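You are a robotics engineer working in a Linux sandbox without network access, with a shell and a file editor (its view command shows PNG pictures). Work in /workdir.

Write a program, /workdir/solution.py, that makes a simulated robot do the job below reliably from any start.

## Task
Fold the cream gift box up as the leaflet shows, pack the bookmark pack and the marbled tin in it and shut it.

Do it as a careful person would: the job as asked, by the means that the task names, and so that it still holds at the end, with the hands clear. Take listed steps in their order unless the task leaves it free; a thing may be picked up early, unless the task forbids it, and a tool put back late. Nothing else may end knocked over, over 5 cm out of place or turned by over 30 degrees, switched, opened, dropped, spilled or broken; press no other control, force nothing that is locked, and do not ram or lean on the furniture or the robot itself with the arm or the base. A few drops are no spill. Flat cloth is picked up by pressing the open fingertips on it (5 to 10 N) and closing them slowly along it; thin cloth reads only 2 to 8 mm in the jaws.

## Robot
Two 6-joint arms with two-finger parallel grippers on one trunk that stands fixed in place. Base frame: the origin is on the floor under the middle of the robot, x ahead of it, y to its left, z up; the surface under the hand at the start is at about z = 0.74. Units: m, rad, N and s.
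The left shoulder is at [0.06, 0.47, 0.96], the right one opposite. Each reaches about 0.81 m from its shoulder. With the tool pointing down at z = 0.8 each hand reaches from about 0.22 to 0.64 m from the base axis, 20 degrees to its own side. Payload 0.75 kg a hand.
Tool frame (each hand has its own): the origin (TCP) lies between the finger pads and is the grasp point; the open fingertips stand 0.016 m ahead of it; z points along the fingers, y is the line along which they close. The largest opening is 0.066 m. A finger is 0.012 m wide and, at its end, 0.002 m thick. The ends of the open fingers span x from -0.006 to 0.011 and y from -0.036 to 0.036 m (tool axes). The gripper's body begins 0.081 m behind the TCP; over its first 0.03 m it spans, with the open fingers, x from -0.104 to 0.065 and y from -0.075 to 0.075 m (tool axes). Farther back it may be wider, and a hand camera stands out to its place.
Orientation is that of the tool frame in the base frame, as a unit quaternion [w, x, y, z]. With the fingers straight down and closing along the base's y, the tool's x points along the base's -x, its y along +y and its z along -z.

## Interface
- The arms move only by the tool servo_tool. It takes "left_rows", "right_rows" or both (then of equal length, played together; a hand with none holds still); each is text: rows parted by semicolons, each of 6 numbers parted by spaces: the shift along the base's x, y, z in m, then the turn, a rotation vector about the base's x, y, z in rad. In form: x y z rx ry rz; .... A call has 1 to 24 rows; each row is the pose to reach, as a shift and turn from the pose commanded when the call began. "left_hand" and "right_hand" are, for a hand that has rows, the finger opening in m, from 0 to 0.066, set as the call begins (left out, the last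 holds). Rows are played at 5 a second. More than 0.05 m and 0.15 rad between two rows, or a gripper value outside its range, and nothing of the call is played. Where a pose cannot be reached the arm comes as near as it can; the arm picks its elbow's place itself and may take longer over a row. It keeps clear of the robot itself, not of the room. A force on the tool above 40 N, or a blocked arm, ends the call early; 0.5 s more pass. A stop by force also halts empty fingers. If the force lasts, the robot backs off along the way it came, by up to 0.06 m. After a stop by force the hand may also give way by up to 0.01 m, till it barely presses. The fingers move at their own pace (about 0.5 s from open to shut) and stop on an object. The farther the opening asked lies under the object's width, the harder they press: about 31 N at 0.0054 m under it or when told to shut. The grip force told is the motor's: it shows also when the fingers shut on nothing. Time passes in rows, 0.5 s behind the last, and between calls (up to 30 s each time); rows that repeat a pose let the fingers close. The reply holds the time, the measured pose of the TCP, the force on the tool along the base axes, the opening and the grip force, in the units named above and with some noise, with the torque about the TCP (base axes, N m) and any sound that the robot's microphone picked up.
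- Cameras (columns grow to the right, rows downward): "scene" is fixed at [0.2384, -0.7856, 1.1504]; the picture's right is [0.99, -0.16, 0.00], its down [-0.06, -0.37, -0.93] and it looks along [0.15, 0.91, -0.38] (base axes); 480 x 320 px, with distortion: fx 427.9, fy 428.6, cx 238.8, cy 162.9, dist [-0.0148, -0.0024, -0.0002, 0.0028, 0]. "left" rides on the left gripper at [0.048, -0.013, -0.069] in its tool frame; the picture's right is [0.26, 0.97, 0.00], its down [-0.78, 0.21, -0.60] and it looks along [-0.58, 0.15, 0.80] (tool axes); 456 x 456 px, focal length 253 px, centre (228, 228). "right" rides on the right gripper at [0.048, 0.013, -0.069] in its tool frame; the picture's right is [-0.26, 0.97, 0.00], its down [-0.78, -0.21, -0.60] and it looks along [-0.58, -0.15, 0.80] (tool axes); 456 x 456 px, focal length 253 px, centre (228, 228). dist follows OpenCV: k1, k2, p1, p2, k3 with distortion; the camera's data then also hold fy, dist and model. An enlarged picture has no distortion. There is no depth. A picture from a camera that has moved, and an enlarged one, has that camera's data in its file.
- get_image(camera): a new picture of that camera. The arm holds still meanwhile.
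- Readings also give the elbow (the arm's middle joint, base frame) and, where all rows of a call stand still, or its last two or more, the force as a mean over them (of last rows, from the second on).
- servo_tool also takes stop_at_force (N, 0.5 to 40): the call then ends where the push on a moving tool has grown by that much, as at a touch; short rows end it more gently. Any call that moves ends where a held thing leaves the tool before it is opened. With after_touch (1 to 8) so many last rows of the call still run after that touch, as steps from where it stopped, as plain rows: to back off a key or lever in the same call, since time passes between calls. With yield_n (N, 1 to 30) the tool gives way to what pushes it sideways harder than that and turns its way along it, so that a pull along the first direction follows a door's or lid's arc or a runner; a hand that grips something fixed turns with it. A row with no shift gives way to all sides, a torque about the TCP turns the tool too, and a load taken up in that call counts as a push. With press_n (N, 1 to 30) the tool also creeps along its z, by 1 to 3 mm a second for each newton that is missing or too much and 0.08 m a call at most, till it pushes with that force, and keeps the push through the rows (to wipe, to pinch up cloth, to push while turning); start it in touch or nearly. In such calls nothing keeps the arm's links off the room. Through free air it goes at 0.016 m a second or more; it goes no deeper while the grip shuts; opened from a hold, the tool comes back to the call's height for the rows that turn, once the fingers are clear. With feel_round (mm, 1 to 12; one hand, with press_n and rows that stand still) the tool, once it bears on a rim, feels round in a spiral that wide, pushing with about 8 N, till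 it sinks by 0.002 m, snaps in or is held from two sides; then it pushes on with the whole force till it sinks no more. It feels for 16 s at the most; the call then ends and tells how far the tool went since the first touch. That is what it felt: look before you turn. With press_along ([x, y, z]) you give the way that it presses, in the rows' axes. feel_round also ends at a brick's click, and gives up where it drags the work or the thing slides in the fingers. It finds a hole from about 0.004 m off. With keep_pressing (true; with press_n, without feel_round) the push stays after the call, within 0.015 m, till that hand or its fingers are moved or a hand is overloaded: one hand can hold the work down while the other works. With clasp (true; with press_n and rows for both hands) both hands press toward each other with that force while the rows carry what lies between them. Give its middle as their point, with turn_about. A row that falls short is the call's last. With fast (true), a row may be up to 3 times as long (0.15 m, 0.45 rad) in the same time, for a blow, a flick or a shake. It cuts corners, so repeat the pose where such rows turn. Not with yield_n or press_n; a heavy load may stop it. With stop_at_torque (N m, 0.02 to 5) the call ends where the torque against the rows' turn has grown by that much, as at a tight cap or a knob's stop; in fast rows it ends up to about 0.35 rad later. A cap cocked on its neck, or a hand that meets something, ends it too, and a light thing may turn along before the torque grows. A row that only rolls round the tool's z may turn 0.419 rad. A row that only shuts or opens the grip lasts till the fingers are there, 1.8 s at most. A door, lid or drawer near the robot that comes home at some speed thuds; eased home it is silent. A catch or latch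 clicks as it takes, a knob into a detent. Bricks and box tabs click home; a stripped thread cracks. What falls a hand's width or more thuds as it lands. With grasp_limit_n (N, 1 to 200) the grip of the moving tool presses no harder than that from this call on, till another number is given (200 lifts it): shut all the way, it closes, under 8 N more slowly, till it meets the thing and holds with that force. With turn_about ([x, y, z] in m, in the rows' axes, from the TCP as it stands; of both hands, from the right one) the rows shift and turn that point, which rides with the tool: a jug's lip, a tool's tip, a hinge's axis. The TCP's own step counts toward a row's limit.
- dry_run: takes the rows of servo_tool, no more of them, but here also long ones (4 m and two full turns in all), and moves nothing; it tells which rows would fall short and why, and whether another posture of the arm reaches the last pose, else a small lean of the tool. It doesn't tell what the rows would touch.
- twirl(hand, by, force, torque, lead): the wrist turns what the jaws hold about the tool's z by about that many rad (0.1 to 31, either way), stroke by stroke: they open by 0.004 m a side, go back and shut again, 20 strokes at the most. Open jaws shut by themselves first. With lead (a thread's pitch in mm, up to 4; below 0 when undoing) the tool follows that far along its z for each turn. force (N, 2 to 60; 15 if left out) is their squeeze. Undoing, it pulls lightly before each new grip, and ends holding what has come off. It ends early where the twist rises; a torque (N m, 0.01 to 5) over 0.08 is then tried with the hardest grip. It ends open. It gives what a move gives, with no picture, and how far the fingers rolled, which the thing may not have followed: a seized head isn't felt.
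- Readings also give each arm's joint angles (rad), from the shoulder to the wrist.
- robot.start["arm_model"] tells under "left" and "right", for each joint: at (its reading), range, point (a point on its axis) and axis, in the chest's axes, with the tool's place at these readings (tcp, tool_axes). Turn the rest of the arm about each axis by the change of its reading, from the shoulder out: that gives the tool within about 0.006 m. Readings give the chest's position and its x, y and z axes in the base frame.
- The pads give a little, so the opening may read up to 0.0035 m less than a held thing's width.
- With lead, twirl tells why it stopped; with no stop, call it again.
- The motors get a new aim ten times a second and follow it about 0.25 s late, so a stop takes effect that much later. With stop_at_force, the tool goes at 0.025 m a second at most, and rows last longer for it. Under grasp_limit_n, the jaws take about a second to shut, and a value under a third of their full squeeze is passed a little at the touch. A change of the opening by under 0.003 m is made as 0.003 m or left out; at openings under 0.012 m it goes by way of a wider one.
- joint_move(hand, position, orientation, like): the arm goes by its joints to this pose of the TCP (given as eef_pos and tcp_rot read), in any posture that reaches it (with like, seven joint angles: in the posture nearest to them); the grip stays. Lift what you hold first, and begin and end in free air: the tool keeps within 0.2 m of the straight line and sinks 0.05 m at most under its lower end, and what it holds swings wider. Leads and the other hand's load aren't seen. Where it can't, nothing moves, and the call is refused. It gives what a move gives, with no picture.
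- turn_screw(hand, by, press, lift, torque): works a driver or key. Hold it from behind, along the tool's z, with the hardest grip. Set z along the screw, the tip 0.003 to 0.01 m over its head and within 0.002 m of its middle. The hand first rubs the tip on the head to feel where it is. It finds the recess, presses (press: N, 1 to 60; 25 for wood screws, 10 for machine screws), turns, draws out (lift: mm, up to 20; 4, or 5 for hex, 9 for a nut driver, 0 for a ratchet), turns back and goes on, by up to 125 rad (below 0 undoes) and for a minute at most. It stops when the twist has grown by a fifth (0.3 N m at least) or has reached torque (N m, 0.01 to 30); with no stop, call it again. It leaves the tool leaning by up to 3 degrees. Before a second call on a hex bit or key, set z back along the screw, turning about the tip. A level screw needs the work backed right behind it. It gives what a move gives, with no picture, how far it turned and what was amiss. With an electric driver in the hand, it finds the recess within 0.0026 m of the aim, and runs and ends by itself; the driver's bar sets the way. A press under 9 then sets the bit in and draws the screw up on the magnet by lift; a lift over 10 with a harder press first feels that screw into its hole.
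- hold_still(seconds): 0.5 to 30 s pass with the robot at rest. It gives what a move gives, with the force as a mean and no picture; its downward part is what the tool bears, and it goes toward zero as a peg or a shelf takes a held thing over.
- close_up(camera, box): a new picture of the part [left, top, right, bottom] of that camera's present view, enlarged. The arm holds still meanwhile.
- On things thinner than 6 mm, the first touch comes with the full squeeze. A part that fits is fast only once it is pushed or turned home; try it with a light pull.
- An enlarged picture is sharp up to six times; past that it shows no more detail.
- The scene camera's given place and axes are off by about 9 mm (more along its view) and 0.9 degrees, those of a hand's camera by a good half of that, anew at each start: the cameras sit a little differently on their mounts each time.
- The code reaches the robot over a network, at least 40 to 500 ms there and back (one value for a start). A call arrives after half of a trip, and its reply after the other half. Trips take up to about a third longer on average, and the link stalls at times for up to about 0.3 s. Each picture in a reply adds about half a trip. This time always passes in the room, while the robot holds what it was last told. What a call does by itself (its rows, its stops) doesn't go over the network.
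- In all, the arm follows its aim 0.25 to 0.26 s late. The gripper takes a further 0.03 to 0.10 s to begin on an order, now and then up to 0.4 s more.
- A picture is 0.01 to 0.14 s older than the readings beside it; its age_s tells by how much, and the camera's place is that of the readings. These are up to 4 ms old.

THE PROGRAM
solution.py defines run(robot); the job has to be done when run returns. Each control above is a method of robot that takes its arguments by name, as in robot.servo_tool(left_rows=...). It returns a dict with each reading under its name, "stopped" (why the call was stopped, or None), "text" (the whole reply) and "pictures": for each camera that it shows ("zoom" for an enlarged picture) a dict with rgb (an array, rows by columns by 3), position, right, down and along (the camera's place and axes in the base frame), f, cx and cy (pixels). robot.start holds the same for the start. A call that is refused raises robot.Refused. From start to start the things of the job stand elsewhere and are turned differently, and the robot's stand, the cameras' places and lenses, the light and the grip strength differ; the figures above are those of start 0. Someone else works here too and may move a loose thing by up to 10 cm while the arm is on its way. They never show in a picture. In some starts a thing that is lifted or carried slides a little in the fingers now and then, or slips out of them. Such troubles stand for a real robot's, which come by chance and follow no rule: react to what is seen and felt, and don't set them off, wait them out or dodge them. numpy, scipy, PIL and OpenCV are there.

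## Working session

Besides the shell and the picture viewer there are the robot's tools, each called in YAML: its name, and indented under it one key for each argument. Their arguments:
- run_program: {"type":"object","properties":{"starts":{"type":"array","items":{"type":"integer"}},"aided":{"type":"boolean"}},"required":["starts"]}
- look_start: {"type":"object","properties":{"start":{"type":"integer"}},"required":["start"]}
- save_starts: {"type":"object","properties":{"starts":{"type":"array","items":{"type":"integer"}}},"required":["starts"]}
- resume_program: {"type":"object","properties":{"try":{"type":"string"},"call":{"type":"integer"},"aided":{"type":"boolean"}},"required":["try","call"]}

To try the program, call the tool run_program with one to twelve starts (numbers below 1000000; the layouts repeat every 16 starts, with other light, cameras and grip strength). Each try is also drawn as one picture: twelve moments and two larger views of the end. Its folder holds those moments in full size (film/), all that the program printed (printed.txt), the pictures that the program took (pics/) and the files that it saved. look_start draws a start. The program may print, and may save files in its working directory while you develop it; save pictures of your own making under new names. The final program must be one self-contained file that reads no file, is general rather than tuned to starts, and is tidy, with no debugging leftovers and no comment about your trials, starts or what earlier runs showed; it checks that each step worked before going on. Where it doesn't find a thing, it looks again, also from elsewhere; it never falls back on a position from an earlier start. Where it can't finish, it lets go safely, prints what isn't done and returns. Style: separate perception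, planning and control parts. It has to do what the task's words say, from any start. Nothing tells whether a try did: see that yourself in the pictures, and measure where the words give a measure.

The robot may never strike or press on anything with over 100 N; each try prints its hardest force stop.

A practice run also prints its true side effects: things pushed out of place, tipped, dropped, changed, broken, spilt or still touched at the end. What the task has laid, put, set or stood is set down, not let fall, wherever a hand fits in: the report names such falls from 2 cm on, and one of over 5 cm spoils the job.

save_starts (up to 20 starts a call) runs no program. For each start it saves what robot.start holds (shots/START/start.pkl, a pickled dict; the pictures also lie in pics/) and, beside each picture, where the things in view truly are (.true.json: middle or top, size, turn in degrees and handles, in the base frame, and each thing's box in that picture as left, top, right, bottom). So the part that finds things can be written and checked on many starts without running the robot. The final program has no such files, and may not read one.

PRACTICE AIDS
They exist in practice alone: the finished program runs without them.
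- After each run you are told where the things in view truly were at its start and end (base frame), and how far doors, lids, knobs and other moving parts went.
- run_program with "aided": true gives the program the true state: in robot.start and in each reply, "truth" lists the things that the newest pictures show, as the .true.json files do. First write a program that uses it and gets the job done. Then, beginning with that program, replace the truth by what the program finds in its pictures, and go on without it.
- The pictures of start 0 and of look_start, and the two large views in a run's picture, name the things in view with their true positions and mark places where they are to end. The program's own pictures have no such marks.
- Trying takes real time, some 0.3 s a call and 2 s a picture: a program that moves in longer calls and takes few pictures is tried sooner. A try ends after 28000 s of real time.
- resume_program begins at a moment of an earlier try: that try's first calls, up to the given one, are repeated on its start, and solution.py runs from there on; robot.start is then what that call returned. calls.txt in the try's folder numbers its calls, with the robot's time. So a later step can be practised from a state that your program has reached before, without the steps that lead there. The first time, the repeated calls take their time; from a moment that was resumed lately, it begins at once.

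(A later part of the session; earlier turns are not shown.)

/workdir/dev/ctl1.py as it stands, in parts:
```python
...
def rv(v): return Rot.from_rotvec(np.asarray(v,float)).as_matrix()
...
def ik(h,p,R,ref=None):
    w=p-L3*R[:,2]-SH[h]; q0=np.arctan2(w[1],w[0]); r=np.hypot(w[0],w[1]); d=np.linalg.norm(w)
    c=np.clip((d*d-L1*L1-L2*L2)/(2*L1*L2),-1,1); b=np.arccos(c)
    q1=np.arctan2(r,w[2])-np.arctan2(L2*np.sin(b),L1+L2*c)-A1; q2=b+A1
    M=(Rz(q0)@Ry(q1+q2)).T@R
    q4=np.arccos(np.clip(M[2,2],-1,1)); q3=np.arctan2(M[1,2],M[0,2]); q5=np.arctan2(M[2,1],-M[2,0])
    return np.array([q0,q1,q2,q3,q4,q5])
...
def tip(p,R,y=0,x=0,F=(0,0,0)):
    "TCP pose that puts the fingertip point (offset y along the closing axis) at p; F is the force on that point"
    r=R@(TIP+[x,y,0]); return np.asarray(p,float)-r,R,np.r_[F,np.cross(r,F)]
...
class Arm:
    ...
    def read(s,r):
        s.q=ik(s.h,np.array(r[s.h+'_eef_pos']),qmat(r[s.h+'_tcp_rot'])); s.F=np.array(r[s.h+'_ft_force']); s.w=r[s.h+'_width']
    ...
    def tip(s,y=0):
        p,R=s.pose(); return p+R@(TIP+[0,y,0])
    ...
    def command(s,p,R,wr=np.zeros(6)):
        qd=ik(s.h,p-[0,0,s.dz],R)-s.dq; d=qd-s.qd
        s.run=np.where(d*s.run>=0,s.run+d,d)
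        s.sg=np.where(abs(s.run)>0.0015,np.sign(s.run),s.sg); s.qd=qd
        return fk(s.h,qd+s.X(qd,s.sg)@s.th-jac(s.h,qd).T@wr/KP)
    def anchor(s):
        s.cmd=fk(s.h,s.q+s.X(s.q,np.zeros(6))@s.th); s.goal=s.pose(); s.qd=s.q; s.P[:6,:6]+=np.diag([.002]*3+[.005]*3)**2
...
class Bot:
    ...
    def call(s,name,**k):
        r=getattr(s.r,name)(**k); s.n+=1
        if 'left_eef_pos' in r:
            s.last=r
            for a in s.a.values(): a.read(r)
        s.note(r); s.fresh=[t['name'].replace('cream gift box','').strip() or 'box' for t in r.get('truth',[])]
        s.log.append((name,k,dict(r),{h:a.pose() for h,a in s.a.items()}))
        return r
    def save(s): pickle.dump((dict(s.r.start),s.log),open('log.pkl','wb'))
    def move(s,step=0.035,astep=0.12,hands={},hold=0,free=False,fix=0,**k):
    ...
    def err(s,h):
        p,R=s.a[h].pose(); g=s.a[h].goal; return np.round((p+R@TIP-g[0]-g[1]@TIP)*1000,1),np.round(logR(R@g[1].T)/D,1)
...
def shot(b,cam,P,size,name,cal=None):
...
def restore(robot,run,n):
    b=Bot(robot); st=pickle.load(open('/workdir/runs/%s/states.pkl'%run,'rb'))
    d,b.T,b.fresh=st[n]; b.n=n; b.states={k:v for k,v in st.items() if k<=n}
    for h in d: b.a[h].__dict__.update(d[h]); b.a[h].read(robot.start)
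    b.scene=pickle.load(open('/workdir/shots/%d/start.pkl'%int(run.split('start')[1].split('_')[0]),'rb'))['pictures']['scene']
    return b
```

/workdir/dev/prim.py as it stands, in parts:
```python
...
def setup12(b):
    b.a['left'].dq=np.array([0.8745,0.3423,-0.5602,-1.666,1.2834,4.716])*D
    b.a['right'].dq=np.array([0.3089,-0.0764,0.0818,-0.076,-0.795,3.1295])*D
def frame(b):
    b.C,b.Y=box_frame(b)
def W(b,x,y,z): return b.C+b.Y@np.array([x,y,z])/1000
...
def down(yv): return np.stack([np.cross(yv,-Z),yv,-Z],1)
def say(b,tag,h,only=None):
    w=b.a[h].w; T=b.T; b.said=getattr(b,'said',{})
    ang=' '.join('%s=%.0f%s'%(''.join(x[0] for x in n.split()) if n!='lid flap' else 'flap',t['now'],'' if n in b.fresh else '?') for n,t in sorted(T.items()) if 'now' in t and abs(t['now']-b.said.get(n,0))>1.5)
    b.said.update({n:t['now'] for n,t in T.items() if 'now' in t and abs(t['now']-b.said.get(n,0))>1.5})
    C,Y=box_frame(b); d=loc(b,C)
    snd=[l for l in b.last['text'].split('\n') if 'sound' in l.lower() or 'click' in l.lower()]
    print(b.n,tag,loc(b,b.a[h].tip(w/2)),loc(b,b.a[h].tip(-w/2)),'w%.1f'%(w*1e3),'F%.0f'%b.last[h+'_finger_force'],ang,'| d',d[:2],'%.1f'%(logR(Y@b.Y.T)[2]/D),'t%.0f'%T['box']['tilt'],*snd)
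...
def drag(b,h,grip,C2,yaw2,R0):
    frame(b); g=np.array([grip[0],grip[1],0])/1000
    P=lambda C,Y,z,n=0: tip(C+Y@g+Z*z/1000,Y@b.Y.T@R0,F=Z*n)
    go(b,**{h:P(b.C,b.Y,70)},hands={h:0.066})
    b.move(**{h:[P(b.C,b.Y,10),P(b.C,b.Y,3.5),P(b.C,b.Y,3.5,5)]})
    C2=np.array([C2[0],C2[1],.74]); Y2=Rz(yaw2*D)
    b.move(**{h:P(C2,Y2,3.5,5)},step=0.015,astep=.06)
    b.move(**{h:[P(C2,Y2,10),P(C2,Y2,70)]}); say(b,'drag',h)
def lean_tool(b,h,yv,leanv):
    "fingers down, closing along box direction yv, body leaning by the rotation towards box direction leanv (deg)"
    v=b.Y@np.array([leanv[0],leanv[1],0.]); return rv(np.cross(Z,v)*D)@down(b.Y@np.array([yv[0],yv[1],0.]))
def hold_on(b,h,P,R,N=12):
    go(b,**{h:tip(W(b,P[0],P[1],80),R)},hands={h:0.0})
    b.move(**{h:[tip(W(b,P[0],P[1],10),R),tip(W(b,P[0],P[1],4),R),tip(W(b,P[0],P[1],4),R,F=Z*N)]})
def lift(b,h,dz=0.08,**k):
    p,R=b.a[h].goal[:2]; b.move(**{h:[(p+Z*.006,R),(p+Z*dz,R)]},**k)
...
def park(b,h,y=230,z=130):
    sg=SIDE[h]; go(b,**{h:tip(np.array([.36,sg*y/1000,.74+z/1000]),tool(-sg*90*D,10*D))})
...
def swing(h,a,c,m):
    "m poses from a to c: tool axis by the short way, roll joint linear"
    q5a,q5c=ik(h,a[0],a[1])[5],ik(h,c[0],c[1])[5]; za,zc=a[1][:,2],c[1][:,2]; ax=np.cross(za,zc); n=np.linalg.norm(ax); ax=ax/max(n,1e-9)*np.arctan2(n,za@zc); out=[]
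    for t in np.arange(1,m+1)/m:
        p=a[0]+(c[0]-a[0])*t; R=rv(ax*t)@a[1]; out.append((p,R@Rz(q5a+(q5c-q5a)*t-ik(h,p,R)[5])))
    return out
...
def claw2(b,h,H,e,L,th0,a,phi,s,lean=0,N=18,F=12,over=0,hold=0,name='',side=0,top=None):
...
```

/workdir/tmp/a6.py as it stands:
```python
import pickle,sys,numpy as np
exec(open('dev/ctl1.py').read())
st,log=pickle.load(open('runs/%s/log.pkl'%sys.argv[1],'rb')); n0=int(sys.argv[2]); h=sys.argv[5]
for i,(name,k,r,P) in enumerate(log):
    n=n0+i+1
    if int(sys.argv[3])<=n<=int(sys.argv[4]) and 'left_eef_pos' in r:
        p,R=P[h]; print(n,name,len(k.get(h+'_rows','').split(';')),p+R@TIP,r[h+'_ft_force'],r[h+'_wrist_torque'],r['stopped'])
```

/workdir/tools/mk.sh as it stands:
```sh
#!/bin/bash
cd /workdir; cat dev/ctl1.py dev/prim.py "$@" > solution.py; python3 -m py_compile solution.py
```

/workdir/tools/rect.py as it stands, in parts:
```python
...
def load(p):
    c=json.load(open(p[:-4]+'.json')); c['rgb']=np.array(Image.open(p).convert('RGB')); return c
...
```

resume_program:
  try: "032_start12"
  call: 202
  aided: true

```text
start 12: the program ran to its end; ended at 459 s after 55 calls; force stops 0; side effects: none; picture: runs/033_start12/film.png
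truly, at the start (base frame, m): cream gift box middle [0.387, 0.029, 0.741], turned 2.0 degrees; bookmark pack middle [0.295, -0.261, 0.749], turned -161.0 degrees; cream gift box inside top [0.387, 0.031, 0.743], turned 2.0 degrees; marbled tin middle [0.39, -0.251, 0.75], turned 44.0 degrees; cream gift box back wall middle [0.384, 0.119, 0.741], turned to -0.0 degrees (shut 90.0, open 0.0); cream gift box left back ear middle [0.269, 0.115, 0.741], turned to 0.0 degrees (shut 90.0, open 0.0); cream gift box left side middle [0.272, 0.026, 0.741], turned to 0.0 degrees (shut 90.0, open 0.0); cream gift box lid middle [0.382, 0.204, 0.741], turned to -0.0 degrees (shut 90.0, open 0.0); cream gift box left lid wing middle [0.277, 0.204, 0.741], turned to 0.0 degrees (shut 90.0, open 0.0); cream gift box front wall middle [0.389, -0.061, 0.741], turned to -0.0 degrees (shut 90.0, open 0.0); cream gift box right back ear middle [0.499, 0.122, 0.741], turned to 0.0 degrees (shut 90.0, open 0.0); cream gift box left front ear middle [0.274, -0.067, 0.741], turned to -0.0 degrees (shut 90.0, open 0.0); cream gift box right side middle [0.502, 0.032, 0.741], turned to 0.0 degrees (shut 90.0, open 0.0); cream gift box inner wall middle [0.391, -0.115, 0.741], turned to 0.0 degrees (shut 90.0, open 0.0); cream gift box wall top middle [0.39, -0.088, 0.741], turned to -0.0 degrees (shut 90.0, open 0.0); cream gift box right lid wing middle [0.486, 0.21, 0.741], turned to 0.0 degrees (shut 90.0, open 0.0)
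truly, at the end (base frame, m): cream gift box middle [0.387, 0.013, 0.742], turned 15.0 degrees; bookmark pack middle [0.295, -0.261, 0.749], turned -161.0 degrees; cream gift box inside top [0.386, 0.014, 0.743], turned 15.0 degrees; marbled tin middle [0.39, -0.251, 0.75], turned 44.0 degrees; cream gift box lid flap middle [0.325, 0.239, 0.761], turned to 97.3 degrees (shut 90.0, open 0.0); cream gift box lid middle [0.341, 0.182, 0.741], turned to 0.2 degrees (shut 90.0, open 0.0); cream gift box left lid wing middle [0.258, 0.162, 0.759], turned to 97.1 degrees (shut 90.0, open 0.0); cream gift box right lid wing middle [0.441, 0.212, 0.745], turned to 11.5 degrees (shut 90.0, open 0.0); cream gift box back wall middle [0.363, 0.1, 0.742], turned to -0.3 degrees (shut 90.0, open 0.0); cream gift box right back ear middle [0.433, 0.092, 0.766], turned to 87.7 degrees (shut 90.0, open 0.0); cream gift box left back ear middle [0.307, 0.055, 0.766], turned to 93.2 degrees (shut 90.0, open 0.0); cream gift box wall top middle [0.403, -0.049, 0.789], turned to 78.2 degrees (shut 90.0, open 0.0); cream gift box front wall middle [0.404, -0.052, 0.765], turned to 88.7 degrees (shut 90.0, open 0.0); cream gift box inner wall middle [0.401, -0.041, 0.767], turned to 90.1 degrees (shut 90.0, open 0.0); cream gift box left side middle [0.298, -0.012, 0.765], turned to 88.4 degrees (shut 90.0, open 0.0); cream gift box right side middle [0.476, 0.037, 0.765], turned to 88.4 degrees (shut 90.0, open 0.0)
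truly, parts that move: cream gift box back wall turns from 90 (shut) to 0 (open) degrees: -0 at the start, -4.3 to 0.2 on the way, -0.3 at the end; cream gift box left back ear turns from 90 (shut) to 0 (open) degrees: 0 at the start, 0 to 93.4 on the way, 93.2 at the end; cream gift box left side turns from 90 (shut) to 0 (open) degrees: 0 at the start, 0 to 90 on the way, 88.4 at the end; cream gift box lid turns from 90 (shut) to 0 (open) degrees: -0 at the start, -0 to 3.2 on the way, 0.2 at the end; cream gift box left lid wing turns from 90 (shut) to 0 (open) degrees: 0 at the start, 0 to 166.3 on the way, 97.1 at the end; cream gift box front wall turns from 90 (shut) to 0 (open) degrees: -0 at the start, -0 to 89.6 on the way, 88.7 at the end; cream gift box right back ear turns from 90 (shut) to 0 (open) degrees: 0 at the start, 0 to 87.9 on the way, 87.7 at the end; cream gift box left front ear turns from 90 (shut) to 0 (open) degrees: -0 at the start, -0 to -0 on the way, -0 at the end
7.8  14.5] w16.8 F0 llw=148 | d [-0.4 -0.5] -0.0 t0
223   over [-58.3 177.6   2.6] [-63.4 177.6   7.9] w7.4 F24 llw=166 | d [-2.  -0.6] -0.0 t0
224   held [-58.2 177.5   2.6] [-63.  177.5   7.7] w7.0 F24 iw=104 | d [-2.  -0.7] -0.2 t0
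225   open [-55.  174.7  54.9] [-105.3  174.3   55.1] w50.3 F0 llw=98 | d [ 6.5 -4.1] -0.1 t0
228 right lid wing close [123.  177.7   2.3] [ 66.8 177.7   2.2] w56.2 F5 rlw=12 | d [-0.1 -0.9] 0.4 t0
229   roll [ 87.4 179.1  20.9] [ 67.4 179.    3.6] w26.5 F0  | d [-1.6 -1.1] 2.7 t0
230   open [115.8 173.8  54.8] [ 65.5 173.7  54.7] w50.3 F0 iw=102 | d [-5.7 -1.4] 2.7 t0
233 right lid wing close [120.1 176.2   2.1] [ 67.5 175.8   2.2] w52.6 F3  | d [-1.9 -0.8] 0.8 t0
234   roll [ 75.3 179.6   9.4] [ 69.  179.6   4.1] w8.2 F0 iw=100 | d [-4.3  0.6] 3.2 t0
235   open [114.1 174.1  54.6] [ 64.2 173.9  54.4] w49.9 F0 wt=73 | d [-13.2  -2.7] 3.5 t0
238 right lid wing close [121.5 175.6   2.4] [ 66.5 175.4   2.3] w55.0 F3  | d [-1.3 -0.4] 0.6 t0
239   roll [ 87.8 179.1  22.1] [ 66.6 178.9   3.6] w28.1 F0 iw=98 | d [-2.9  1. ] 3.0 t0
240   open [114.7 175.1  53.8] [ 64.8 174.8  53.6] w49.9 F0  | d [-7.2 -0.7] 3.0 t0
243 right lid wing close [121.2 176.9   2.6] [ 67.4 176.5   2.5] w53.8 F1  | d [-1.4 -0.8] 0.6 t0
244   roll [ 89.4 179.9  23.4] [ 66.8 179.6   3.7] w30.0 F0 iw=97 wt=74 | d [-4.5  0.1] 3.2 t0
245   open [115.2 174.1  54.4] [ 65.3 174.3  54. ] w49.9 F0  | d [-8.3 -2.7] 3.2 t0
248 lid flap close [ -1.6 273.3   2.5] [ -1.2 213.6   2.2] w59.7 F10  | d [0.  0.2] -0.0 t0
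249   roll [ -1.7 246.4  32.4] [ -1.4 215.7   4.2] w41.7 F6 iw=95 flap=86 | d [0.  0.2] -0.0 t0
250   open [  0.7 269.2  55. ] [  0.7 211.9  55. ] w57.3 F0 flap=42 | d [ 0.4 -3.9] -0.2 t0
253 lid flap close [ -1.8 257.5   2.2] [ -1.5 206.4   2.3] w51.1 F4 flap=55 wt=76 | d [0.1 0.5] -0.0 t0
254   roll [ -1.8 216.5  13.4] [ -1.8 206.2   2.7] w14.8 F0 iw=93 flap=152 | d [0.2 0.6] 0.0 t0
255   over [ -2.4 213.1   8.1] [ -2.3 208.    2.8] w7.4 F22 flap=166 | d [-0.4  2.4] -0.0 t0
256   held [ -2.2 212.7   8.1] [ -2.2 207.6   2.7] w7.4 F22 iw=90 wt=78 | d [-0.1  2. ] 0.1 t0
257   open [  0.5 254.5  55.2] [  0.4 204.2  55.2] w50.3 F0 flap=97 | d [ 2.3 -7.2] 0.0 t0
calls 257
[array([ 0.7, -0.4,  0.8]), array([-0.2,  0.8, -0.9]), array([-3.8,  2.2, -2.5]), array([-2.3,  3.1, -3.6]), array([-0.7,  1.9, -1.6]), array([-3.3,  4.7, -3.4]), array([-0.7, -0.3, -0.2]), array([-1.2, -1.6,  0.2]), array([-1.2,  0.4, -1.9]), array([-0.8,  0.3, -1.8]), array([-1.5, -0. , -1.2])]
```

```bash
cd /workdir; head -18 runs/033_start12/printed.txt | cut -c1-220; python3 tmp/a6.py 033_start12 202 204 208 right;python3 tmp/a6.py 033_start12 202 226 236 left
```

```text
206 seat [ -0.8 -63.1  51.3] [ -0.8 -63.1  51.3] w0.0 F26 fw=90 iw=106 lbe=93 lfe=90? llw=18 ls=88 flap=18 rbe=88 rfe=90? rlw=10 rs=88 wt=71 | d [-0.2  0.7] 0.1 t0
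[]
207 seat [ -0.6 -63.2  51.3] [ -0.6 -63.2  51.3] w0.0 F26  | d [-0.2  0.7] 0.1 t0
[]
208 up [  0.3 -61.5 130.6] [  0.3 -61.5 130.6] w0.0 F25  | d [-0.2  0.7] 0.1 t0
213 drag [ 17.4 226.4  68.7] [-48.5 228.3  69.1] w65.9 F0  | d [-7.3 44.8] 0.9 t0
216 left lid wing close [-65.6 178.2   2.3] [-124.5  177.3    2.8] w58.9 F10  | d [ 0.2 -0.3] 0.1 t0
217   roll [-65.4 178.7   3.3] [-97.3 178.2  32.6] w43.3 F4 llw=86 | d [ 0.2 -0.3] 0.1 t0
218   open [-63.  175.3  54. ] [-122.7  175.2   54.1] w59.7 F0 llw=41 | d [ 3.9 -2.3] 0.2 t0
221 left lid wing close [-57.3 177.4   2.2] [-109.2  177.1    2.4] w51.9 F7 llw=54 | d [-0.4 -0.1] -0.1 t0
222   roll [-57.  177.8   2.4] [-68.6 177.8  14.5] w16.8 F0 llw=148 | d [-0.4 -0.5] -0.0 t0
223   over [-58.3 177.6   2.6] [-63.4 177.6   7.9] w7.4 F24 llw=166 | d [-2.  -0.6] -0.0 t0
224   held [-58.2 177.5   2.6] [-63.  177.5   7.7] w7.0 F24 iw=104 | d [-2.  -0.7] -0.2 t0
225   open [-55.  174.7  54.9] [-105.3  174.3   55.1] w50.3 F0 llw=98 | d [ 6.5 -4.1] -0.1 t0
228 right lid wing close [123.  177.7   2.3] [ 66.8 177.7   2.2] w56.2 F5 rlw=12 | d [-0.1 -0.9] 0.4 t0
229   roll [ 87.4 179.1  20.9] [ 67.4 179.    3.6] w26.5 F0  | d [-1.6 -1.1] 2.7 t0
230   open [115.8 173.8  54.8] [ 65.5 173.7  54.7] w50.3 F0 iw=102 | d [-5.7 -1.4] 2.7 t0
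233 right lid wing close [120.1 176.2   2.1] [ 67.5 175.8   2.2] w52.6 F3  | d [-1.9 -0.8] 0.8 t0
204 servo_tool 1 [ 0.4122 -0.0677  0.8218] [0.1, 1.3, -6.5] [0.12, -0.21, 0.0] None
205 servo_tool 7 [ 0.4154 -0.066   0.8108] [1.2, 1.2, 4.7] [-0.2, 0.13, 0.07] None
206 servo_tool 8 [ 0.4139 -0.0678  0.7913] [2.2, 1.8, 18.6] [-0.01, 0.23, 0.04] None
207 servo_tool 4 [ 0.4141 -0.0679  0.7913] [-3.6, -4.0, 25.8] [0.42, -0.06, -0.09] None
208 servo_tool 5 [ 0.415  -0.0662  0.8706] [1.2, 1.2, -5.4] [0.19, -0.11, 0.0] None
226 servo_tool 6 [0.4991 0.2192 0.7657] [-8.9, 4.4, 3.2] [0.17, 0.26, 0.02] None
227 servo_tool 5 [0.5011 0.2176 0.7414] [0.6, -0.5, 18.3] [0.19, 0.83, 0.02] None
228 servo_tool 4 [0.4997 0.217  0.7422] [0.6, -0.9, 3.7] [-0.18, -0.02, -0.01] None
229 servo_tool 5 [0.4822 0.2175 0.7523] [2.1, -1.7, 8.8] [-0.14, 0.12, -0.04] None
230 servo_tool 9 [0.4957 0.2129 0.7948] [-9.2, 5.2, 1.9] [-0.06, -0.17, 0.01] None
231 servo_tool 4 [0.4875 0.2164 0.7694] [0.0, -0.8, 3.6] [0.24, 0.21, -0.01] None
232 servo_tool 5 [0.4864 0.2169 0.7419] [1.2, 1.0, 17.9] [-0.04, 0.54, -0.07] None
233 servo_tool 4 [0.4846 0.2173 0.7422] [3.8, -0.5, 2.9] [-0.11, 0.05, 0.05] None
234 servo_tool 5 [0.4627 0.2188 0.7468] [0.7, -2.3, 4.8] [-0.07, -0.03, 0.0] None
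235 servo_tool 9 [0.4801 0.2148 0.7945] [-10.3, 5.8, 0.7] [-0.1, -0.29, -0.02] None
236 servo_tool 4 [0.4629 0.2156 0.7699] [1.7, -0.8, 2.8] [0.2, 0.16, -0.03] None
```

```bash
cd /workdir; ls runs/033_start12/film; sed -n '226,235p' runs/033_start12/calls.txt; python3 - <<'EOF'
import pickle
st,log=pickle.load(open('runs/033_start12/log.pkl','rb'))
for i,(name,k,r,P) in enumerate(log):
    n=203+i
    if 225<=n<=230:
        for t in r['truth']:
            if t['name'].endswith(('right lid wing','box lid','box')): print(n,t['name'][14:],t['centre'],t.get('pivot'),t.get('now'),t.get('yaw'))
        print('   ',P['left'][0],r['left_width'],r['left_finger_force'])
EOF
```

```text
00_341s.png
01_357s.png
02_357s.png
03_376s.png
04_376s.png
05_396s.png
06_396s.png
07_417s.png
08_417s.png
09_440s.png
10_440s.png
11_459s.png
226 400.1 s servo_tool
227 401.7 s servo_tool
228 403.1 s servo_tool
229 405.0 s servo_tool
230 407.4 s servo_tool
231 408.8 s servo_tool
232 410.5 s servo_tool
233 412.1 s servo_tool
234 414.7 s servo_tool
235 417.3 s servo_tool
225  [0.414, 0.035, 0.742] None None 3.0
225  lid [0.405, 0.21, 0.741] [0.408, 0.148, 0.741] 0.1 None
225  right lid wing [0.509, 0.218, 0.744] [0.492, 0.214, 0.741] 9.8 None
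    [0.31840744 0.2058982  0.81101717] 0.0503 0.1
226  [0.414, 0.035, 0.742] None None 3.0
226  right lid wing [0.509, 0.218, 0.744] [0.492, 0.214, 0.741] 9.8 None
226  lid [0.405, 0.21, 0.741] [0.408, 0.148, 0.741] 0.1 None
    [0.49943475 0.21651008 0.78172234] 0.0659 0.0
227  [0.415, 0.034, 0.742] None None 3.0
227  right lid wing [0.51, 0.218, 0.744] [0.493, 0.214, 0.741] 9.8 None
227  lid [0.406, 0.209, 0.741] [0.409, 0.148, 0.741] 0.1 None
    [0.50131014 0.21499515 0.75742842] 0.0659 0.0
228  [0.414, 0.034, 0.742] None None 3.0
228  right lid wing [0.508, 0.218, 0.745] [0.491, 0.214, 0.741] 11.9 None
228  lid [0.404, 0.209, 0.741] [0.408, 0.147, 0.741] 0.0 None
    [0.4998405  0.21442615 0.75819511] 0.0562 4.7
229  [0.413, 0.033, 0.742] None None 6.0
229  right lid wing [0.499, 0.221, 0.745] [0.482, 0.217, 0.741] 10.5 None
229  lid [0.395, 0.208, 0.741] [0.401, 0.147, 0.741] 0.0 None
    [0.47189215 0.2142651  0.76431985] 0.0265 0.0
230  [0.409, 0.033, 0.742] None None 6.0
230  right lid wing [0.495, 0.22, 0.745] [0.478, 0.216, 0.742] 10.5 None
230  lid [0.391, 0.207, 0.742] [0.397, 0.146, 0.742] -0.0 None
    [0.49578426 0.21047841 0.81077593] 0.0503 0.1
```

```bash
cd /workdir
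python3 - <<'EOF'
s=open('dev/ctl1.py').read()
s=s.replace("s.sg=np.where(abs(s.run)>0.0015,np.sign(s.run),s.sg); s.qd=qd","""sg=np.where(abs(s.run)>0.0015,np.sign(s.run),s.sg); s.qd=qd
        if wr[2]>3 and getattr(s,'firm',False): sg[1:3]=s.sg[1:3]
        s.sg=sg""")
open('dev/ctl1.py','w').write(s)
EOF
cat >> dev/prim.py <<'EOF'
def go(b,hands={},**g):
    cur={h:b.a[h].goal for h in g}; q0={h:b.a[h].q for h in g}
    up={h:(g[h][0]+Z*.022,g[h][1]) for h in g}
    m=max(int(max(np.linalg.norm(up[h][0]-cur[h][0])/.07,abs(ik(h,*up[h])[5]-ik(h,*cur[h][:2])[5])/.35,np.linalg.norm(g[h][1][:,2]-cur[h][1][:,2])/.2))+1 for h in g)
    b.move(**{h:swing(h,cur[h],up[h],m) for h in g},hands=hands,step=.14,astep=.44,fast=True)
    r=b.move(**g,step=.008,free=True)
    for h in g: b.a[h].firm=True
    b.errs=getattr(b,'errs',[])+[b.err(h)[0] for h in g]
    return r
EOF
cat > dev/e12.py <<'EOF'
def run(robot):
    b=restore(robot,'033_start12',257); b.call('get_image',camera='scene'); h='right'; x=0
    try:
        lift(b,'left',.03)
        drag(b,'left',(0,150),(0.39,0.03),0,lean_tool(b,'left',(1,0),(0,15))); frame(b)
        for nm,H,e in (('right lid wing',(87,175),(1,0)),):
            for st in range(3):
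                th=b.T[nm]['now']; a=min(60-39*np.cos(th*D),32 if th>25 else 24); last=th>25
                claw2(b,'left',H,e,39,th,a,46 if last else 42,None,N=12,over=22 if last else 0,hold=4 if last else 0,name=nm)
                if last: break
        frame(b); ew=b.Y@np.array([0,1.,0]); k=b.Y@np.array([1.,0,0])
        R=lambda t: rv(k*t*D)@down(ew)
        O=lambda y,z,t,w,F=(0,0): tip(W(b,x,y,z),R(t),-w/2000,F=b.Y@np.array([0,F[0],F[1]]))
        go(b,right=O(-78,60,0,50),hands={h:0.05})
        b.move(right=O(-78,7,0,50),free=True); say(b,' low',h)
        b.move(**{h:O(-68,7,0,14)},hands={h:0.0},hold=5,grasp_limit_n=200); say(b,' pinch',h)
        hold_on(b,'left',(0,95),lean_tool(b,'left',(1,0),(0,35)),12); say(b,'hold','left')
        for t in (8,-4,8,-4):
            b.move(**{h:O(-68,7,t,12,(0,-4))},hold=1,astep=.06); say(b,' roll',h)
        b.move(**{h:O(-68,7,0,12)},hold=3,astep=.1); say(b,' back',h)
        b.move(**{h:[O(-68,10,0,10)]*2+[O(-68,80,0,10)]},hands={h:0.04}); say(b,' open',h)
    finally: b.save()
    print(b.errs)
EOF
tools/mk.sh dev/e12.py
```

```text
(no output)
```

resume_program:
  try: "033_start12"
  call: 257
  aided: true

```text
start 12: the program crashed; ended at 460 s after 2 calls; force stops 0; side effects: none; picture: runs/034_start12/film.png
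truly, at the start (base frame, m): cream gift box middle [0.387, 0.029, 0.741], turned 2.0 degrees; bookmark pack middle [0.295, -0.261, 0.749], turned -161.0 degrees; cream gift box inside top [0.387, 0.031, 0.743], turned 2.0 degrees; marbled tin middle [0.39, -0.251, 0.75], turned 44.0 degrees; cream gift box back wall middle [0.384, 0.119, 0.741], turned to -0.0 degrees (shut 90.0, open 0.0); cream gift box left back ear middle [0.269, 0.115, 0.741], turned to 0.0 degrees (shut 90.0, open 0.0); cream gift box left side middle [0.272, 0.026, 0.741], turned to 0.0 degrees (shut 90.0, open 0.0); cream gift box lid middle [0.382, 0.204, 0.741], turned to -0.0 degrees (shut 90.0, open 0.0); cream gift box left lid wing middle [0.277, 0.204, 0.741], turned to 0.0 degrees (shut 90.0, open 0.0); cream gift box front wall middle [0.389, -0.061, 0.741], turned to -0.0 degrees (shut 90.0, open 0.0); cream gift box right back ear middle [0.499, 0.122, 0.741], turned to 0.0 degrees (shut 90.0, open 0.0); cream gift box left front ear middle [0.274, -0.067, 0.741], turned to -0.0 degrees (shut 90.0, open 0.0); cream gift box right side middle [0.502, 0.032, 0.741], turned to 0.0 degrees (shut 90.0, open 0.0); cream gift box inner wall middle [0.391, -0.115, 0.741], turned to 0.0 degrees (shut 90.0, open 0.0); cream gift box wall top middle [0.39, -0.088, 0.741], turned to -0.0 degrees (shut 90.0, open 0.0); cream gift box right lid wing middle [0.486, 0.21, 0.741], turned to 0.0 degrees (shut 90.0, open 0.0)
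truly, at the end (base frame, m): cream gift box middle [0.387, 0.013, 0.742], turned 15.0 degrees; bookmark pack middle [0.295, -0.261, 0.749], turned -161.0 degrees; cream gift box inside top [0.386, 0.014, 0.743], turned 15.0 degrees; marbled tin middle [0.39, -0.251, 0.75], turned 44.0 degrees; cream gift box lid flap middle [0.325, 0.239, 0.761], turned to 97.3 degrees (shut 90.0, open 0.0); cream gift box lid middle [0.341, 0.182, 0.741], turned to 0.2 degrees (shut 90.0, open 0.0); cream gift box left lid wing middle [0.258, 0.162, 0.759], turned to 97.1 degrees (shut 90.0, open 0.0); cream gift box right lid wing middle [0.441, 0.212, 0.745], turned to 11.5 degrees (shut 90.0, open 0.0); cream gift box back wall middle [0.363, 0.1, 0.742], turned to -0.3 degrees (shut 90.0, open 0.0); cream gift box right back ear middle [0.433, 0.092, 0.766], turned to 87.7 degrees (shut 90.0, open 0.0); cream gift box left back ear middle [0.307, 0.055, 0.766], turned to 93.2 degrees (shut 90.0, open 0.0); cream gift box wall top middle [0.403, -0.049, 0.789], turned to 78.2 degrees (shut 90.0, open 0.0); cream gift box front wall middle [0.404, -0.052, 0.765], turned to 88.7 degrees (shut 90.0, open 0.0); cream gift box inner wall middle [0.401, -0.041, 0.767], turned to 90.1 degrees (shut 90.0, open 0.0); cream gift box left side middle [0.298, -0.012, 0.765], turned to 88.4 degrees (shut 90.0, open 0.0); cream gift box right side middle [0.476, 0.037, 0.765], turned to 88.4 degrees (shut 90.0, open 0.0)
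truly, parts that move: cream gift box back wall turns from 90 (shut) to 0 (open) degrees: -0 at the start, -0.4 to -0 on the way, -0.3 at the end; cream gift box left back ear turns from 90 (shut) to 0 (open) degrees: 0 at the start, 0 to 93.3 on the way, 93.2 at the end; cream gift box left side turns from 90 (shut) to 0 (open) degrees: 0 at the start, 0 to 88.4 on the way, 88.4 at the end; cream gift box lid turns from 90 (shut) to 0 (open) degrees: -0 at the start, -0 to 1 on the way, 0.2 at the end; cream gift box left lid wing turns from 90 (shut) to 0 (open) degrees: 0 at the start, 0 to 166.3 on the way, 97.1 at the end; cream gift box front wall turns from 90 (shut) to 0 (open) degrees: -0 at the start, -0 to 89.6 on the way, 88.7 at the end; cream gift box right back ear turns from 90 (shut) to 0 (open) degrees: 0 at the start, 0 to 87.8 on the way, 87.7 at the end; cream gift box left front ear turns from 90 (shut) to 0 (open) degrees: -0 at the start, -0 to -0 on the way, -0 at the end
calls 259
Traceback (most recent call last):
  File "solution.py", line 367, in run
    drag(b,'left',(0,150),(0.39,0.03),0,lean_tool(b,'left',(1,0),(0,15))); frame(b)
                                        ~~~~~~~~~^^^^^^^^^^^^^^^^^^^^^^^
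  File "solution.py", line 234, in lean_tool
    v=b.Y@np.array([leanv[0],leanv[1],0.]); return rv(np.cross(Z,v)*D)@down(b.Y@np.array([yv[0],yv[1],0.]))
      ^^^
AttributeError: 'Bot' object has no attribute 'Y'
```

```bash
cd /workdir; sed -i "s/        lift(b,'left',.03)/        lift(b,'left',.03); frame(b)/" dev/e12.py; tools/mk.sh dev/e12.py
```

```text
(no output)
```

resume_program:
  try: "033_start12"
  call: 257
  aided: true

```text
start 12: the program ran to its end; ended at 512 s after 34 calls; force stops 0; side effects: keepsake inner is still touched; keepsake back is still touched; picture: runs/035_start12/film.png
truly, at the start (base frame, m): cream gift box middle [0.387, 0.029, 0.741], turned 2.0 degrees; bookmark pack middle [0.295, -0.261, 0.749], turned -161.0 degrees; cream gift box inside top [0.387, 0.031, 0.743], turned 2.0 degrees; marbled tin middle [0.39, -0.251, 0.75], turned 44.0 degrees; cream gift box back wall middle [0.384, 0.119, 0.741], turned to -0.0 degrees (shut 90.0, open 0.0); cream gift box left back ear middle [0.269, 0.115, 0.741], turned to 0.0 degrees (shut 90.0, open 0.0); cream gift box left side middle [0.272, 0.026, 0.741], turned to 0.0 degrees (shut 90.0, open 0.0); cream gift box lid middle [0.382, 0.204, 0.741], turned to -0.0 degrees (shut 90.0, open 0.0); cream gift box left lid wing middle [0.277, 0.204, 0.741], turned to 0.0 degrees (shut 90.0, open 0.0); cream gift box front wall middle [0.389, -0.061, 0.741], turned to -0.0 degrees (shut 90.0, open 0.0); cream gift box right back ear middle [0.499, 0.122, 0.741], turned to 0.0 degrees (shut 90.0, open 0.0); cream gift box left front ear middle [0.274, -0.067, 0.741], turned to -0.0 degrees (shut 90.0, open 0.0); cream gift box right side middle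 [0.502, 0.032, 0.741], turned to 0.0 degrees (shut 90.0, open 0.0); cream gift box inner wall middle [0.391, -0.115, 0.741], turned to 0.0 degrees (shut 90.0, open 0.0); cream gift box wall top middle [0.39, -0.088, 0.741], turned to -0.0 degrees (shut 90.0, open 0.0); cream gift box right lid wing middle [0.486, 0.21, 0.741], turned to 0.0 degrees (shut 90.0, open 0.0)
truly, at the end (base frame, m): cream gift box middle [0.399, 0.015, 0.791], turned 11.0 degrees; bookmark pack middle [0.295, -0.261, 0.749], turned -161.0 degrees; cream gift box inside top [0.398, 0.017, 0.791], turned 11.0 degrees; marbled tin middle [0.39, -0.251, 0.75], turned 44.0 degrees; cream gift box front wall middle [0.407, -0.031, 0.844], turned to 87.9 degrees (shut 90.0, open 0.0); cream gift box back wall middle [0.384, 0.094, 0.75], turned to 8.9 degrees (shut 90.0, open 0.0); cream gift box inner wall middle [0.405, -0.016, 0.843], turned to 99.4 degrees (shut 90.0, open 0.0); cream gift box wall top middle [0.405, -0.017, 0.865], turned to 58.7 degrees (shut 90.0, open 0.0); cream gift box lid middle [0.369, 0.176, 0.741], turned to 20.6 degrees (shut 90.0, open 0.0); cream gift box left back ear middle [0.322, 0.067, 0.781], turned to 93.0 degrees (shut 90.0, open 0.0); cream gift box right back ear middle [0.451, 0.094, 0.78], turned to 87.5 degrees (shut 90.0, open 0.0); cream gift box left lid wing middle [0.285, 0.163, 0.759], turned to 97.0 degrees (shut 90.0, open 0.0); cream gift box right lid wing middle [0.452, 0.194, 0.759], turned to 96.5 degrees (shut 90.0, open 0.0); cream gift box left side middle [0.306, 0.01, 0.811], turned to 88.9 degrees (shut 90.0, open 0.0); cream gift box right side middle [0.487, 0.043, 0.811], turned to 88.9 degrees (shut 90.0, open 0.0); cream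 gift box lid flap middle [0.358, 0.234, 0.761], turned to 96.9 degrees (shut 90.0, open 0.0)
truly, parts that move: cream gift box back wall turns from 90 (shut) to 0 (open) degrees: -0 at the start, -4 to 9.1 on the way, 8.9 at the end; cream gift box left back ear turns from 90 (shut) to 0 (open) degrees: 0 at the start, 0 to 93.2 on the way, 93 at the end; cream gift box left side turns from 90 (shut) to 0 (open) degrees: 0 at the start, 0 to 88.9 on the way, 88.9 at the end; cream gift box lid turns from 90 (shut) to 0 (open) degrees: -0 at the start, -0 to 20.6 on the way, 20.6 at the end; cream gift box left lid wing turns from 90 (shut) to 0 (open) degrees: 0 at the start, 0 to 97.1 on the way, 97 at the end; cream gift box front wall turns from 90 (shut) to 0 (open) degrees: -0 at the start, -0 to 89.6 on the way, 87.9 at the end; cream gift box right back ear turns from 90 (shut) to 0 (open) degrees: 0 at the start, 0 to 87.7 on the way, 87.5 at the end; cream gift box left front ear turns from 90 (shut) to 0 (open) degrees: -0 at the start, -0 to -0 on the way, -0 at the end
264 drag [ 81.2 151.9  72.1] [ 17.5 168.8  71.9] w65.9 F0 fw=89 iw=89 lbe=93 lfe=90? llw=97 ls=88 flap=97 rbe=88 rfe=90? rlw=12 rs=88 wt=79 | d [24.4 -1.5] -3.5 t0
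268 right lid wing close [125.2 177.    2.1] [ 66.3 176.7   2. ] w58.9 F10  | d [ 0.3 -0. ] 0.0 t0
269   roll [ 99.8 177.3  31.6] [ 68.3 177.    3.7] w42.1 F4 rlw=66 | d [-2.3 -1.5] 1.5 t0
270   open [124.5 174.4  54.7] [ 66.4 174.3  54.5] w58.1 F0 iw=87 rlw=35 | d [-7.  -1.3] 2.2 t0
274 right lid wing close [112.6 175.3   1.4] [ 57.6 175.    1.9] w55.0 F5 rlw=46 | d [ 0.4 -0.1] 0.1 t0
275   roll [ 72.4 174.6  19.4] [ 56.4 174.1   2.9] w23.0 F0 fw=87 iw=59 rlw=132 | d [-1.   0.6] -0.4 t0
276   over [ 62.5 175.6   8.4] [ 57.3 175.6   3. ] w7.4 F27 rlw=165 | d [-2.2  2.7] -1.1 t0
277   held [ 62.5 175.8   8.4] [ 57.3 175.8   3.1] w7.4 F26  | d [-2.4  2.9] -1.0 t0
278   open [109.5 174.5  53.8] [ 59.6 174.5  53.6] w49.9 F0 rlw=96 | d [-3.2  2.9] -1.1 t0
281  low [ -0.3 -26.3   8.1] [ -0.2 -76.6   8. ] w50.3 F0  | d [0. 0.] 0.0 t0
282  pinch [  0.7 -50.2   4.5] [  0.9 -73.6   4.6] w23.4 F31 iw=108 wt=50 | d [ 1.2 -7.1] 0.3 t0
285 hold [ 0.5 93.4  5.9] [ 0.5 93.4  5.9] w0.0 F25 bw=-2 fw=89 iw=114 l=2 wt=44 | d [ 2.  -8.2] 0.2 t0
286  roll [  0.8 -53.2   4.7] [  0.9 -74.8   1.8] w21.8 F31 bw=-4 iw=121 wt=39 | d [ 1.4 -8.6] -0.1 t1
287  roll [  2.4 -52.6  14.5] [  2.5 -74.3  15.9] w21.8 F32 bw=6 iw=119 l=1 | d [ 2.7 -8.4] 0.3 t6
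288  roll [  1.2 -53.7   5.9] [  1.2 -75.    3. ] w21.5 F30 bw=-3 iw=123 l=3 wt=37 | d [ 2.  -9.7] -0.1 t0
289  roll [  2.7 -53.   14.7] [  2.9 -74.5  16.2] w21.5 F31 bw=6 iw=120 l=1 wt=39 | d [ 2.9 -8.5] 0.3 t6
290  back [  2.5 -54.    5.7] [  2.6 -75.5   5.7] w21.5 F30 bw=1 | d [ 2.8 -9.2] 0.2 t1
291  open [ -8.4 -32.8  71. ] [ -7.8 -73.4  70.9] w40.6 F3 bw=9 iw=99 l=20 wt=59 | d [-1.9 -1.7] -2.1 t29
calls 291
[array([-1. ,  0.8, -1.1]), array([ 0.3,  2.5, -0.6]), array([-0.5, -0.3, -0.4]), array([-0.1,  1.7,  1.6]), array([-1.1,  0. , -0.2])]
```

```bash
cd /workdir; cat dev/e8.py dev/e9.py; cut -c1-150 runs/021_start12/printed.txt | head -30
```

```text
def run(robot):
    b=Bot(robot); setup12(b)
    b.call('get_image',camera='scene')
    h='left'
    try:
        frame(b)
        b.move(right=tip(W(b,0,-260,150),tool(90*D,20*D)),free=True)
        for sx,lean,f0,F,dep in ((1,-10,-3.5,14,-5),(1,-10,-4.5,14,-5),(1,-10,-5.5,14,-5),(1,-10,-7,14,-5),(1,-10,-4.5,10,-5),(1,-10,-5,14,-10),(1,-20,-5,14,-7),(-1,0,-1.5,14,-7),(-1,0,-2.5,14,-7),(-1,0,-3.5,14,-7),(-1,0,-5,14,-7)):
            frame(b); Hw=W(b,sx*91.5,45,0); ew=b.Y@np.array([sx,0,0.]); k=np.cross(ew,Z); s=sx; a=14
            R=lambda f: rv(k*f*D)@rv(ew*lean*D)@down(s*ew)
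            A=lambda z,f,w: tip(Hw-ew*a/1000+Z*(z+5*abs(np.sin(lean*D)))/1000,R(f),-s*w/2000)
            def st():
                w=b.a[h].w; pa=loc(b,b.a[h].tip(-s*w/2)); pb=loc(b,b.a[h].tip(s*w/2)); C,Y=box_frame(b)
                return 'zA %.1f zB %.1f w %.1f F%.0f d%.0f Fz%.0f'%(pa[2],pb[2],w*1e3,b.last[h+'_finger_force'],loc(b,C)[0],b.a[h].F[2])
            b.move(**{h:A(20,f0,66)},hands={h:0.066},free=True)
            b.move(**{h:[A(8,f0,66),A(2,f0,66),A(-2,f0,66),A(dep,f0,66)]},step=0.02); s1=st()
            b.move(**{h:A(dep,f0,61)},hands={h:0.05},hold=2,grasp_limit_n=F); s2=st()
            b.move(**{h:[A(dep,f,60) for f in (1,5)]}); s3=st(); ang=b.T['right side' if sx>0 else 'left side']['now']
            print(sx,lean,f0,F,dep,'|',s1,'|',s2,'|',s3,'ang',ang)
            b.move(**{h:A(dep,0,66)},hands={h:0.066},hold=1)
            C,Y=box_frame(b); Hw=Hw+(np.array([.38,.04,.74])-C)
            b.move(**{h:[A(dep,3,66),A(0,3,66),A(20,3,66)]})
    finally: b.save()
def run(robot):
    b=Bot(robot); setup12(b); h='left'; A=b.a[h]; out=[]
    def raw(p,R,hold=2):
        p0,R0=A.cmd; n=int(np.linalg.norm(p-p0)/.006)+1
        rows=[np.r_[(p-p0)*(i+1)/n,logR(R@R0.T)*(i+1)/n] for i in range(n)]; rows+=[rows[-1]]*hold
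        r=b.call('servo_tool',left_rows=';'.join(' '.join('%.5f'%v for v in x) for x in rows)); A.cmd=(p,R)
        if r['stopped']: print(r['stopped']); return False
        r=b.call('hold_still',seconds=.5)
        out.append((A.q.copy(),ik(h,p,R),np.r_[r['left_ft_force'],r['left_wrist_torque']],A.tip())); return True
    try:
        for P in ((0.33,0.38),(0.45,0.38),(0.54,0.20)):
            az=np.arctan2(P[1]-.47,P[0]-.06); R=tool(az,0); u=Rz(az)
            b.move(left=tip([P[0],P[1],.80],R),hands={h:0.0},free=True)
            b.move(left=tip([P[0],P[1],.744],R),step=.015); p,Rc=A.cmd
            for d in ((0,0,0),(0,0,-8),(0,0,-14),(0,0,-20),(0,0,-26),(0,10,-26),(0,-10,-26),(0,0,-26),(-10,0,-26),(-20,0,-26),(0,0,-26),(10,0,-26),(10,0,-10)):
                if not raw(p+u@np.array(d)/1000,Rc): break
                o=out[-1]; print(d,np.round(u.T@(o[3]-[P[0],P[1],.74])*1e3,1),np.round((o[1]-o[0])*1e3),u.T@o[2][:3],u.T@o[2][3:])
            b.move(left=tip([P[0],P[1],.80],R))
    finally: b.save(); pickle.dump(out,open('out.pkl','wb'))
4 far side down [145.   45.7   0.2] [80.4 46.1  2.7] w64.7 F0  | d [0.  0.5] 0.1 t0
5 far side close [138.3  45.8   0.7] [80.6 46.3  2.5] w57.7 F10  | d [0.4 0.8] 0.0 t0
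6   roll [115.6  49.1  23. ] [80.8 49.7  3.7] w39.8 F0 rs=14 | d [-3.7  2.4] 1.0 t0
8   open [125.3  44.1  46. ] [69.9 44.2 46.1] w55.4 F0 rs=14 | d [-6.2 -0.9] 1.2 t0
10 far wing down [128.7 191.3  -1.1] [ 63.7 191.8   1.7] w65.1 F0 rs=14 | d [ 0. -0.] 0.0 t0
11 far wing close [126.  191.2  -0.3] [ 64.8 191.6   2. ] w61.2 F10 rs=14 | d [1. 0.] -0.0 t0
12   roll [105.8 192.7  26.9] [ 62.8 191.3   3.2] w49.1 F0 rlw=10 rs=14 | d [ 2.1 -0. ] 0.9 t0
14   open [122.8 188.3  39.5] [ 57.3 188.6  39.5] w65.5 F0 rlw=10 rs=14 | d [ 5.9 -2.5] 0.9 t0
16 near wing down [-66.7 191.5   2.2] [-131.8  191.3   -0.5] w65.1 F0 rlw=10 rs=14? | d [ 0.1 -0. ] 0.0 t0
17 near wing close [-67.  191.5   2.2] [-125.8  191.2   -0. ] w58.9 F10 rlw=10 rs=14? | d [0.1 0. ] 0.1 t0
18   roll [-67.3 191.9   2.9] [-112.6  191.8   29.5] w52.6 F7 llw=51 rlw=10 rs=14? | d [ 0.1 -0. ] 0.0 t0
20   open [-59.4 188.8  40.4] [-125.3  189.3   40.3] w65.9 F0 llw=17 rlw=10 rs=14? | d [ 6.5 -4.2] -1.5 t0
22 flap down [  1.6 277.2  -0.4] [  1.3 211.8   2.5] w65.5 F0 llw=17 rlw=10 rs=14? | d [-0. -0.] 0.0 t0
23 flap close [  1.4 276.9  -0.4] [  1.1 214.9   2. ] w62.0 F10 llw=17 rlw=10 rs=14? | d [0.1 1.9] -0.0 t0
24   roll [ -0.5 258.9  27.3] [ -0.  216.    2.7] w49.5 F0 llw=17 flap=18 rlw=10 rs=14 | d [-0.3  2.9] 0.1 t0
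26   open [ -0.5 272.2  41.5] [ -1.  206.3  41.1] w65.9 F0 llw=17 flap=18 rlw=10 rs=14? | d [-2.5 -2. ] -0.2 t0
29 inner down [   0.9 -101.5    3.2] [   1.4 -167.3    0.5] w65.9 F0 llw=17 flap=18 rlw=10 rs=14 | d [0.3 0. ] 0.1 t0
30 inner close [   0.7 -101.6    3.1] [   1.2 -164.3    0.8] w62.8 F10 llw=17 flap=18 rlw=10 rs=14 | d [ 0.2 -0.2] 0.0 t0
31   roll [   1.  -106.6    4.2] [   1.1 -154.1   32. ] w55.0 F7 iw=14 llw=17 flap=18 rlw=10 rs=14 wt=26 | d [ 0.2 -0.2] 0.0 t0
33   open [  1.4 -98.5  42.1] [   1.1 -163.9   42.3] w65.5 F0 llw=17 flap=18 rlw=10 rs=14 wt=8 | d [0.7 8.2] 0.1 t0
36 near side down [-78.   43.    2.1] [-143.4   42.9   -0.6] w65.5 F0 llw=17 flap=18 rlw=10? rs=14 wt=8 | d [ 0. -0.] 0.0 t0
37 near side close [-78.4  43.    2. ] [-138.4   43.    -0.5] w60.1 F10 llw=17 flap=18 rlw=10? rs=14 wt=8 | d [-0.2 -0. ] -0.0 t0
38   roll [-81.2  45.1   2.5] [-123.4   45.9   27. ] w48.8 F0 llw=17 ls=14 flap=18 rlw=10? rs=14 wt=8 | d [-1.8  1.1] -0.2 t0
40   open [-72.6  44.2  45. ] [-137.3   44.5   45.5] w64.7 F0 llw=17 ls=14 flap=18 rlw=10? rs=14 wt=8 | d [3.5 0.7] -0.2 t0
calls 40
```

```bash
cd /workdir; cat >> dev/prim.py <<'EOF'
def fold(b,h,nm,H,e,L,amax):
    for st in range(6):
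        th=b.T[nm]['now']; last=th>25; a=min(60-L*np.cos(th*D),amax if last else 24)
        claw2(b,h,H,e,L,th,a,46 if last else 42 if th>4 else 32,None,N=13,over=22 if last else 0,hold=4 if last else 0,name=nm)
        if last: break
def strip(b,h,g,x=0,ri=35,pics=False):
    frame(b); ew=b.Y@np.array([0,1.,0]); k=b.Y@np.array([1.,0,0])
    R=lambda t: rv(k*t*D)@down(ew)
    def pt(h1,h2,h3,r,off=1.4):
        d=lambda a: np.array([-np.cos(a*D),np.sin(a*D)]); a=h1+h2+h3
        return np.array([-66.6,1.4])+47.1*d(h1)+6.7*d(h1+h2)+r*d(a)+off*d(a-90),d(a+90)
    def at(p,t,w,side,f=0,n=(0,0)): return tip(W(b,x,*p),R(t),side*w/2000,F=-b.Y@np.array([0,n[0],n[1]])*f)
    a2=b.T['wall top']['now']; a3=b.T['inner wall']['now']
    if b.T['front wall']['now']<25:
        e,_=pt(0,a2,a3,44); u=np.array([np.sin(45*D),-np.cos(45*D)]); t0=e+u*10; t0[1]=max(t0[1],2.5)
        go(b,**{h:at(t0+[-30,25],45,32,-1)},hands={h:0.032})
        path=[at(t0+[-22,0],45,32,-1),at(t0,45,32,-1)]
        for h1 in np.arange(8,89,8):
            p,n=pt(h1,a2+min(h1,20),a3+min(h1,8),36); path.append(at(p,45,32,-1,3,n))
        b.move(**{h:path},step=.015,hold=5); say(b,'pass1',h)
        if pics: shot(b,'scene',W(b,0,-50,40),0.11,'pass1')
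        b.move(**{h:[at(p+[-25,25],45,32,-1),at(p+[-80,30],45,32,-1)]}); say(b,' back',h)
    a1=b.T['front wall']['now']; a2=b.T['wall top']['now']; a3=b.T['inner wall']['now']; frame(b)
    p,n=pt(a1,a2,a3,ri,3.4); w=48
    b.move(**{h:at(p-n*20+[0,10],40,w,1)},hands={h:w/1000},grasp_limit_n=200)
    b.move(**{h:at(p-n*8,40,w,1)},free=True)
    path=[]
    for h1 in np.linspace(a1,90,7):
        p,n=pt(h1,a2+min(h1-a1,20),a3+min(h1-a1,8),ri,3); path.append(at(p,40,w,1,3,n))
    b.move(**{h:path},step=.015); say(b,' up',h)
    if pics: shot(b,'scene',W(b,0,-50,40),0.11,'up')
    path=[]
    for f in np.linspace(0,1,7)[1:]:
        p,n=pt(90,a2+20+(97-a2-20)*f,a3+8,ri,2); path.append(at(p,40-20*f,w,1,6,n))
    b.move(**{h:path},step=.015); say(b,' over',h)
    if pics: shot(b,'scene',W(b,0,-50,40),0.11,'over')
    q,Rl=b.a[g].goal[:2]
    b.move(**{g:[(q+Z*.006,Rl),(q+Z*.05+ew*.04,Rl),(q+Z*.06+ew*.07,Rl)]}); say(b,' free',h)
    for e in (35,62):
        p,n=pt(90,90,e,ri); w=p[0]+68.5; b.move(**{h:at(p,0,w,1,6*np.cos(e*D),(0,-1))},hands={h:w/1000},step=.008,astep=.1,hold=1); say(b,' e%d'%e,h)
    b.move(**{h:at((-58.5,14),0,9.5,1)},hands={h:0.0},hold=5,step=.005); say(b,' pinch',h)
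    print([l for l in b.last['text'].split('\n') if not l.startswith(('left','right','chest','time','stops'))][:3])
    if pics: shot(b,'scene',W(b,0,-50,40),0.11,'pinch')
EOF
cat > dev/e13.py <<'EOF'
def run(robot):
    b=Bot(robot); setup12(b); b.call('get_image',camera='scene')
    try:
        frame(b); park(b,'right')
        drag(b,'left',(0,140),(0.385,0.09),0,lean_tool(b,'left',(1,0),(0,15)))
        fold(b,'left','right side',(91.5,15),(1,0),47.2,24)
        fold(b,'left','left side',(-91.5,0),(-1,0),47.2,24)
        shot(b,'scene',W(b,0,0,30),0.15,'sides')
    finally: b.save()
    print(b.errs)
EOF
tools/mk.sh dev/e13.py
```

```text
(no output)
```

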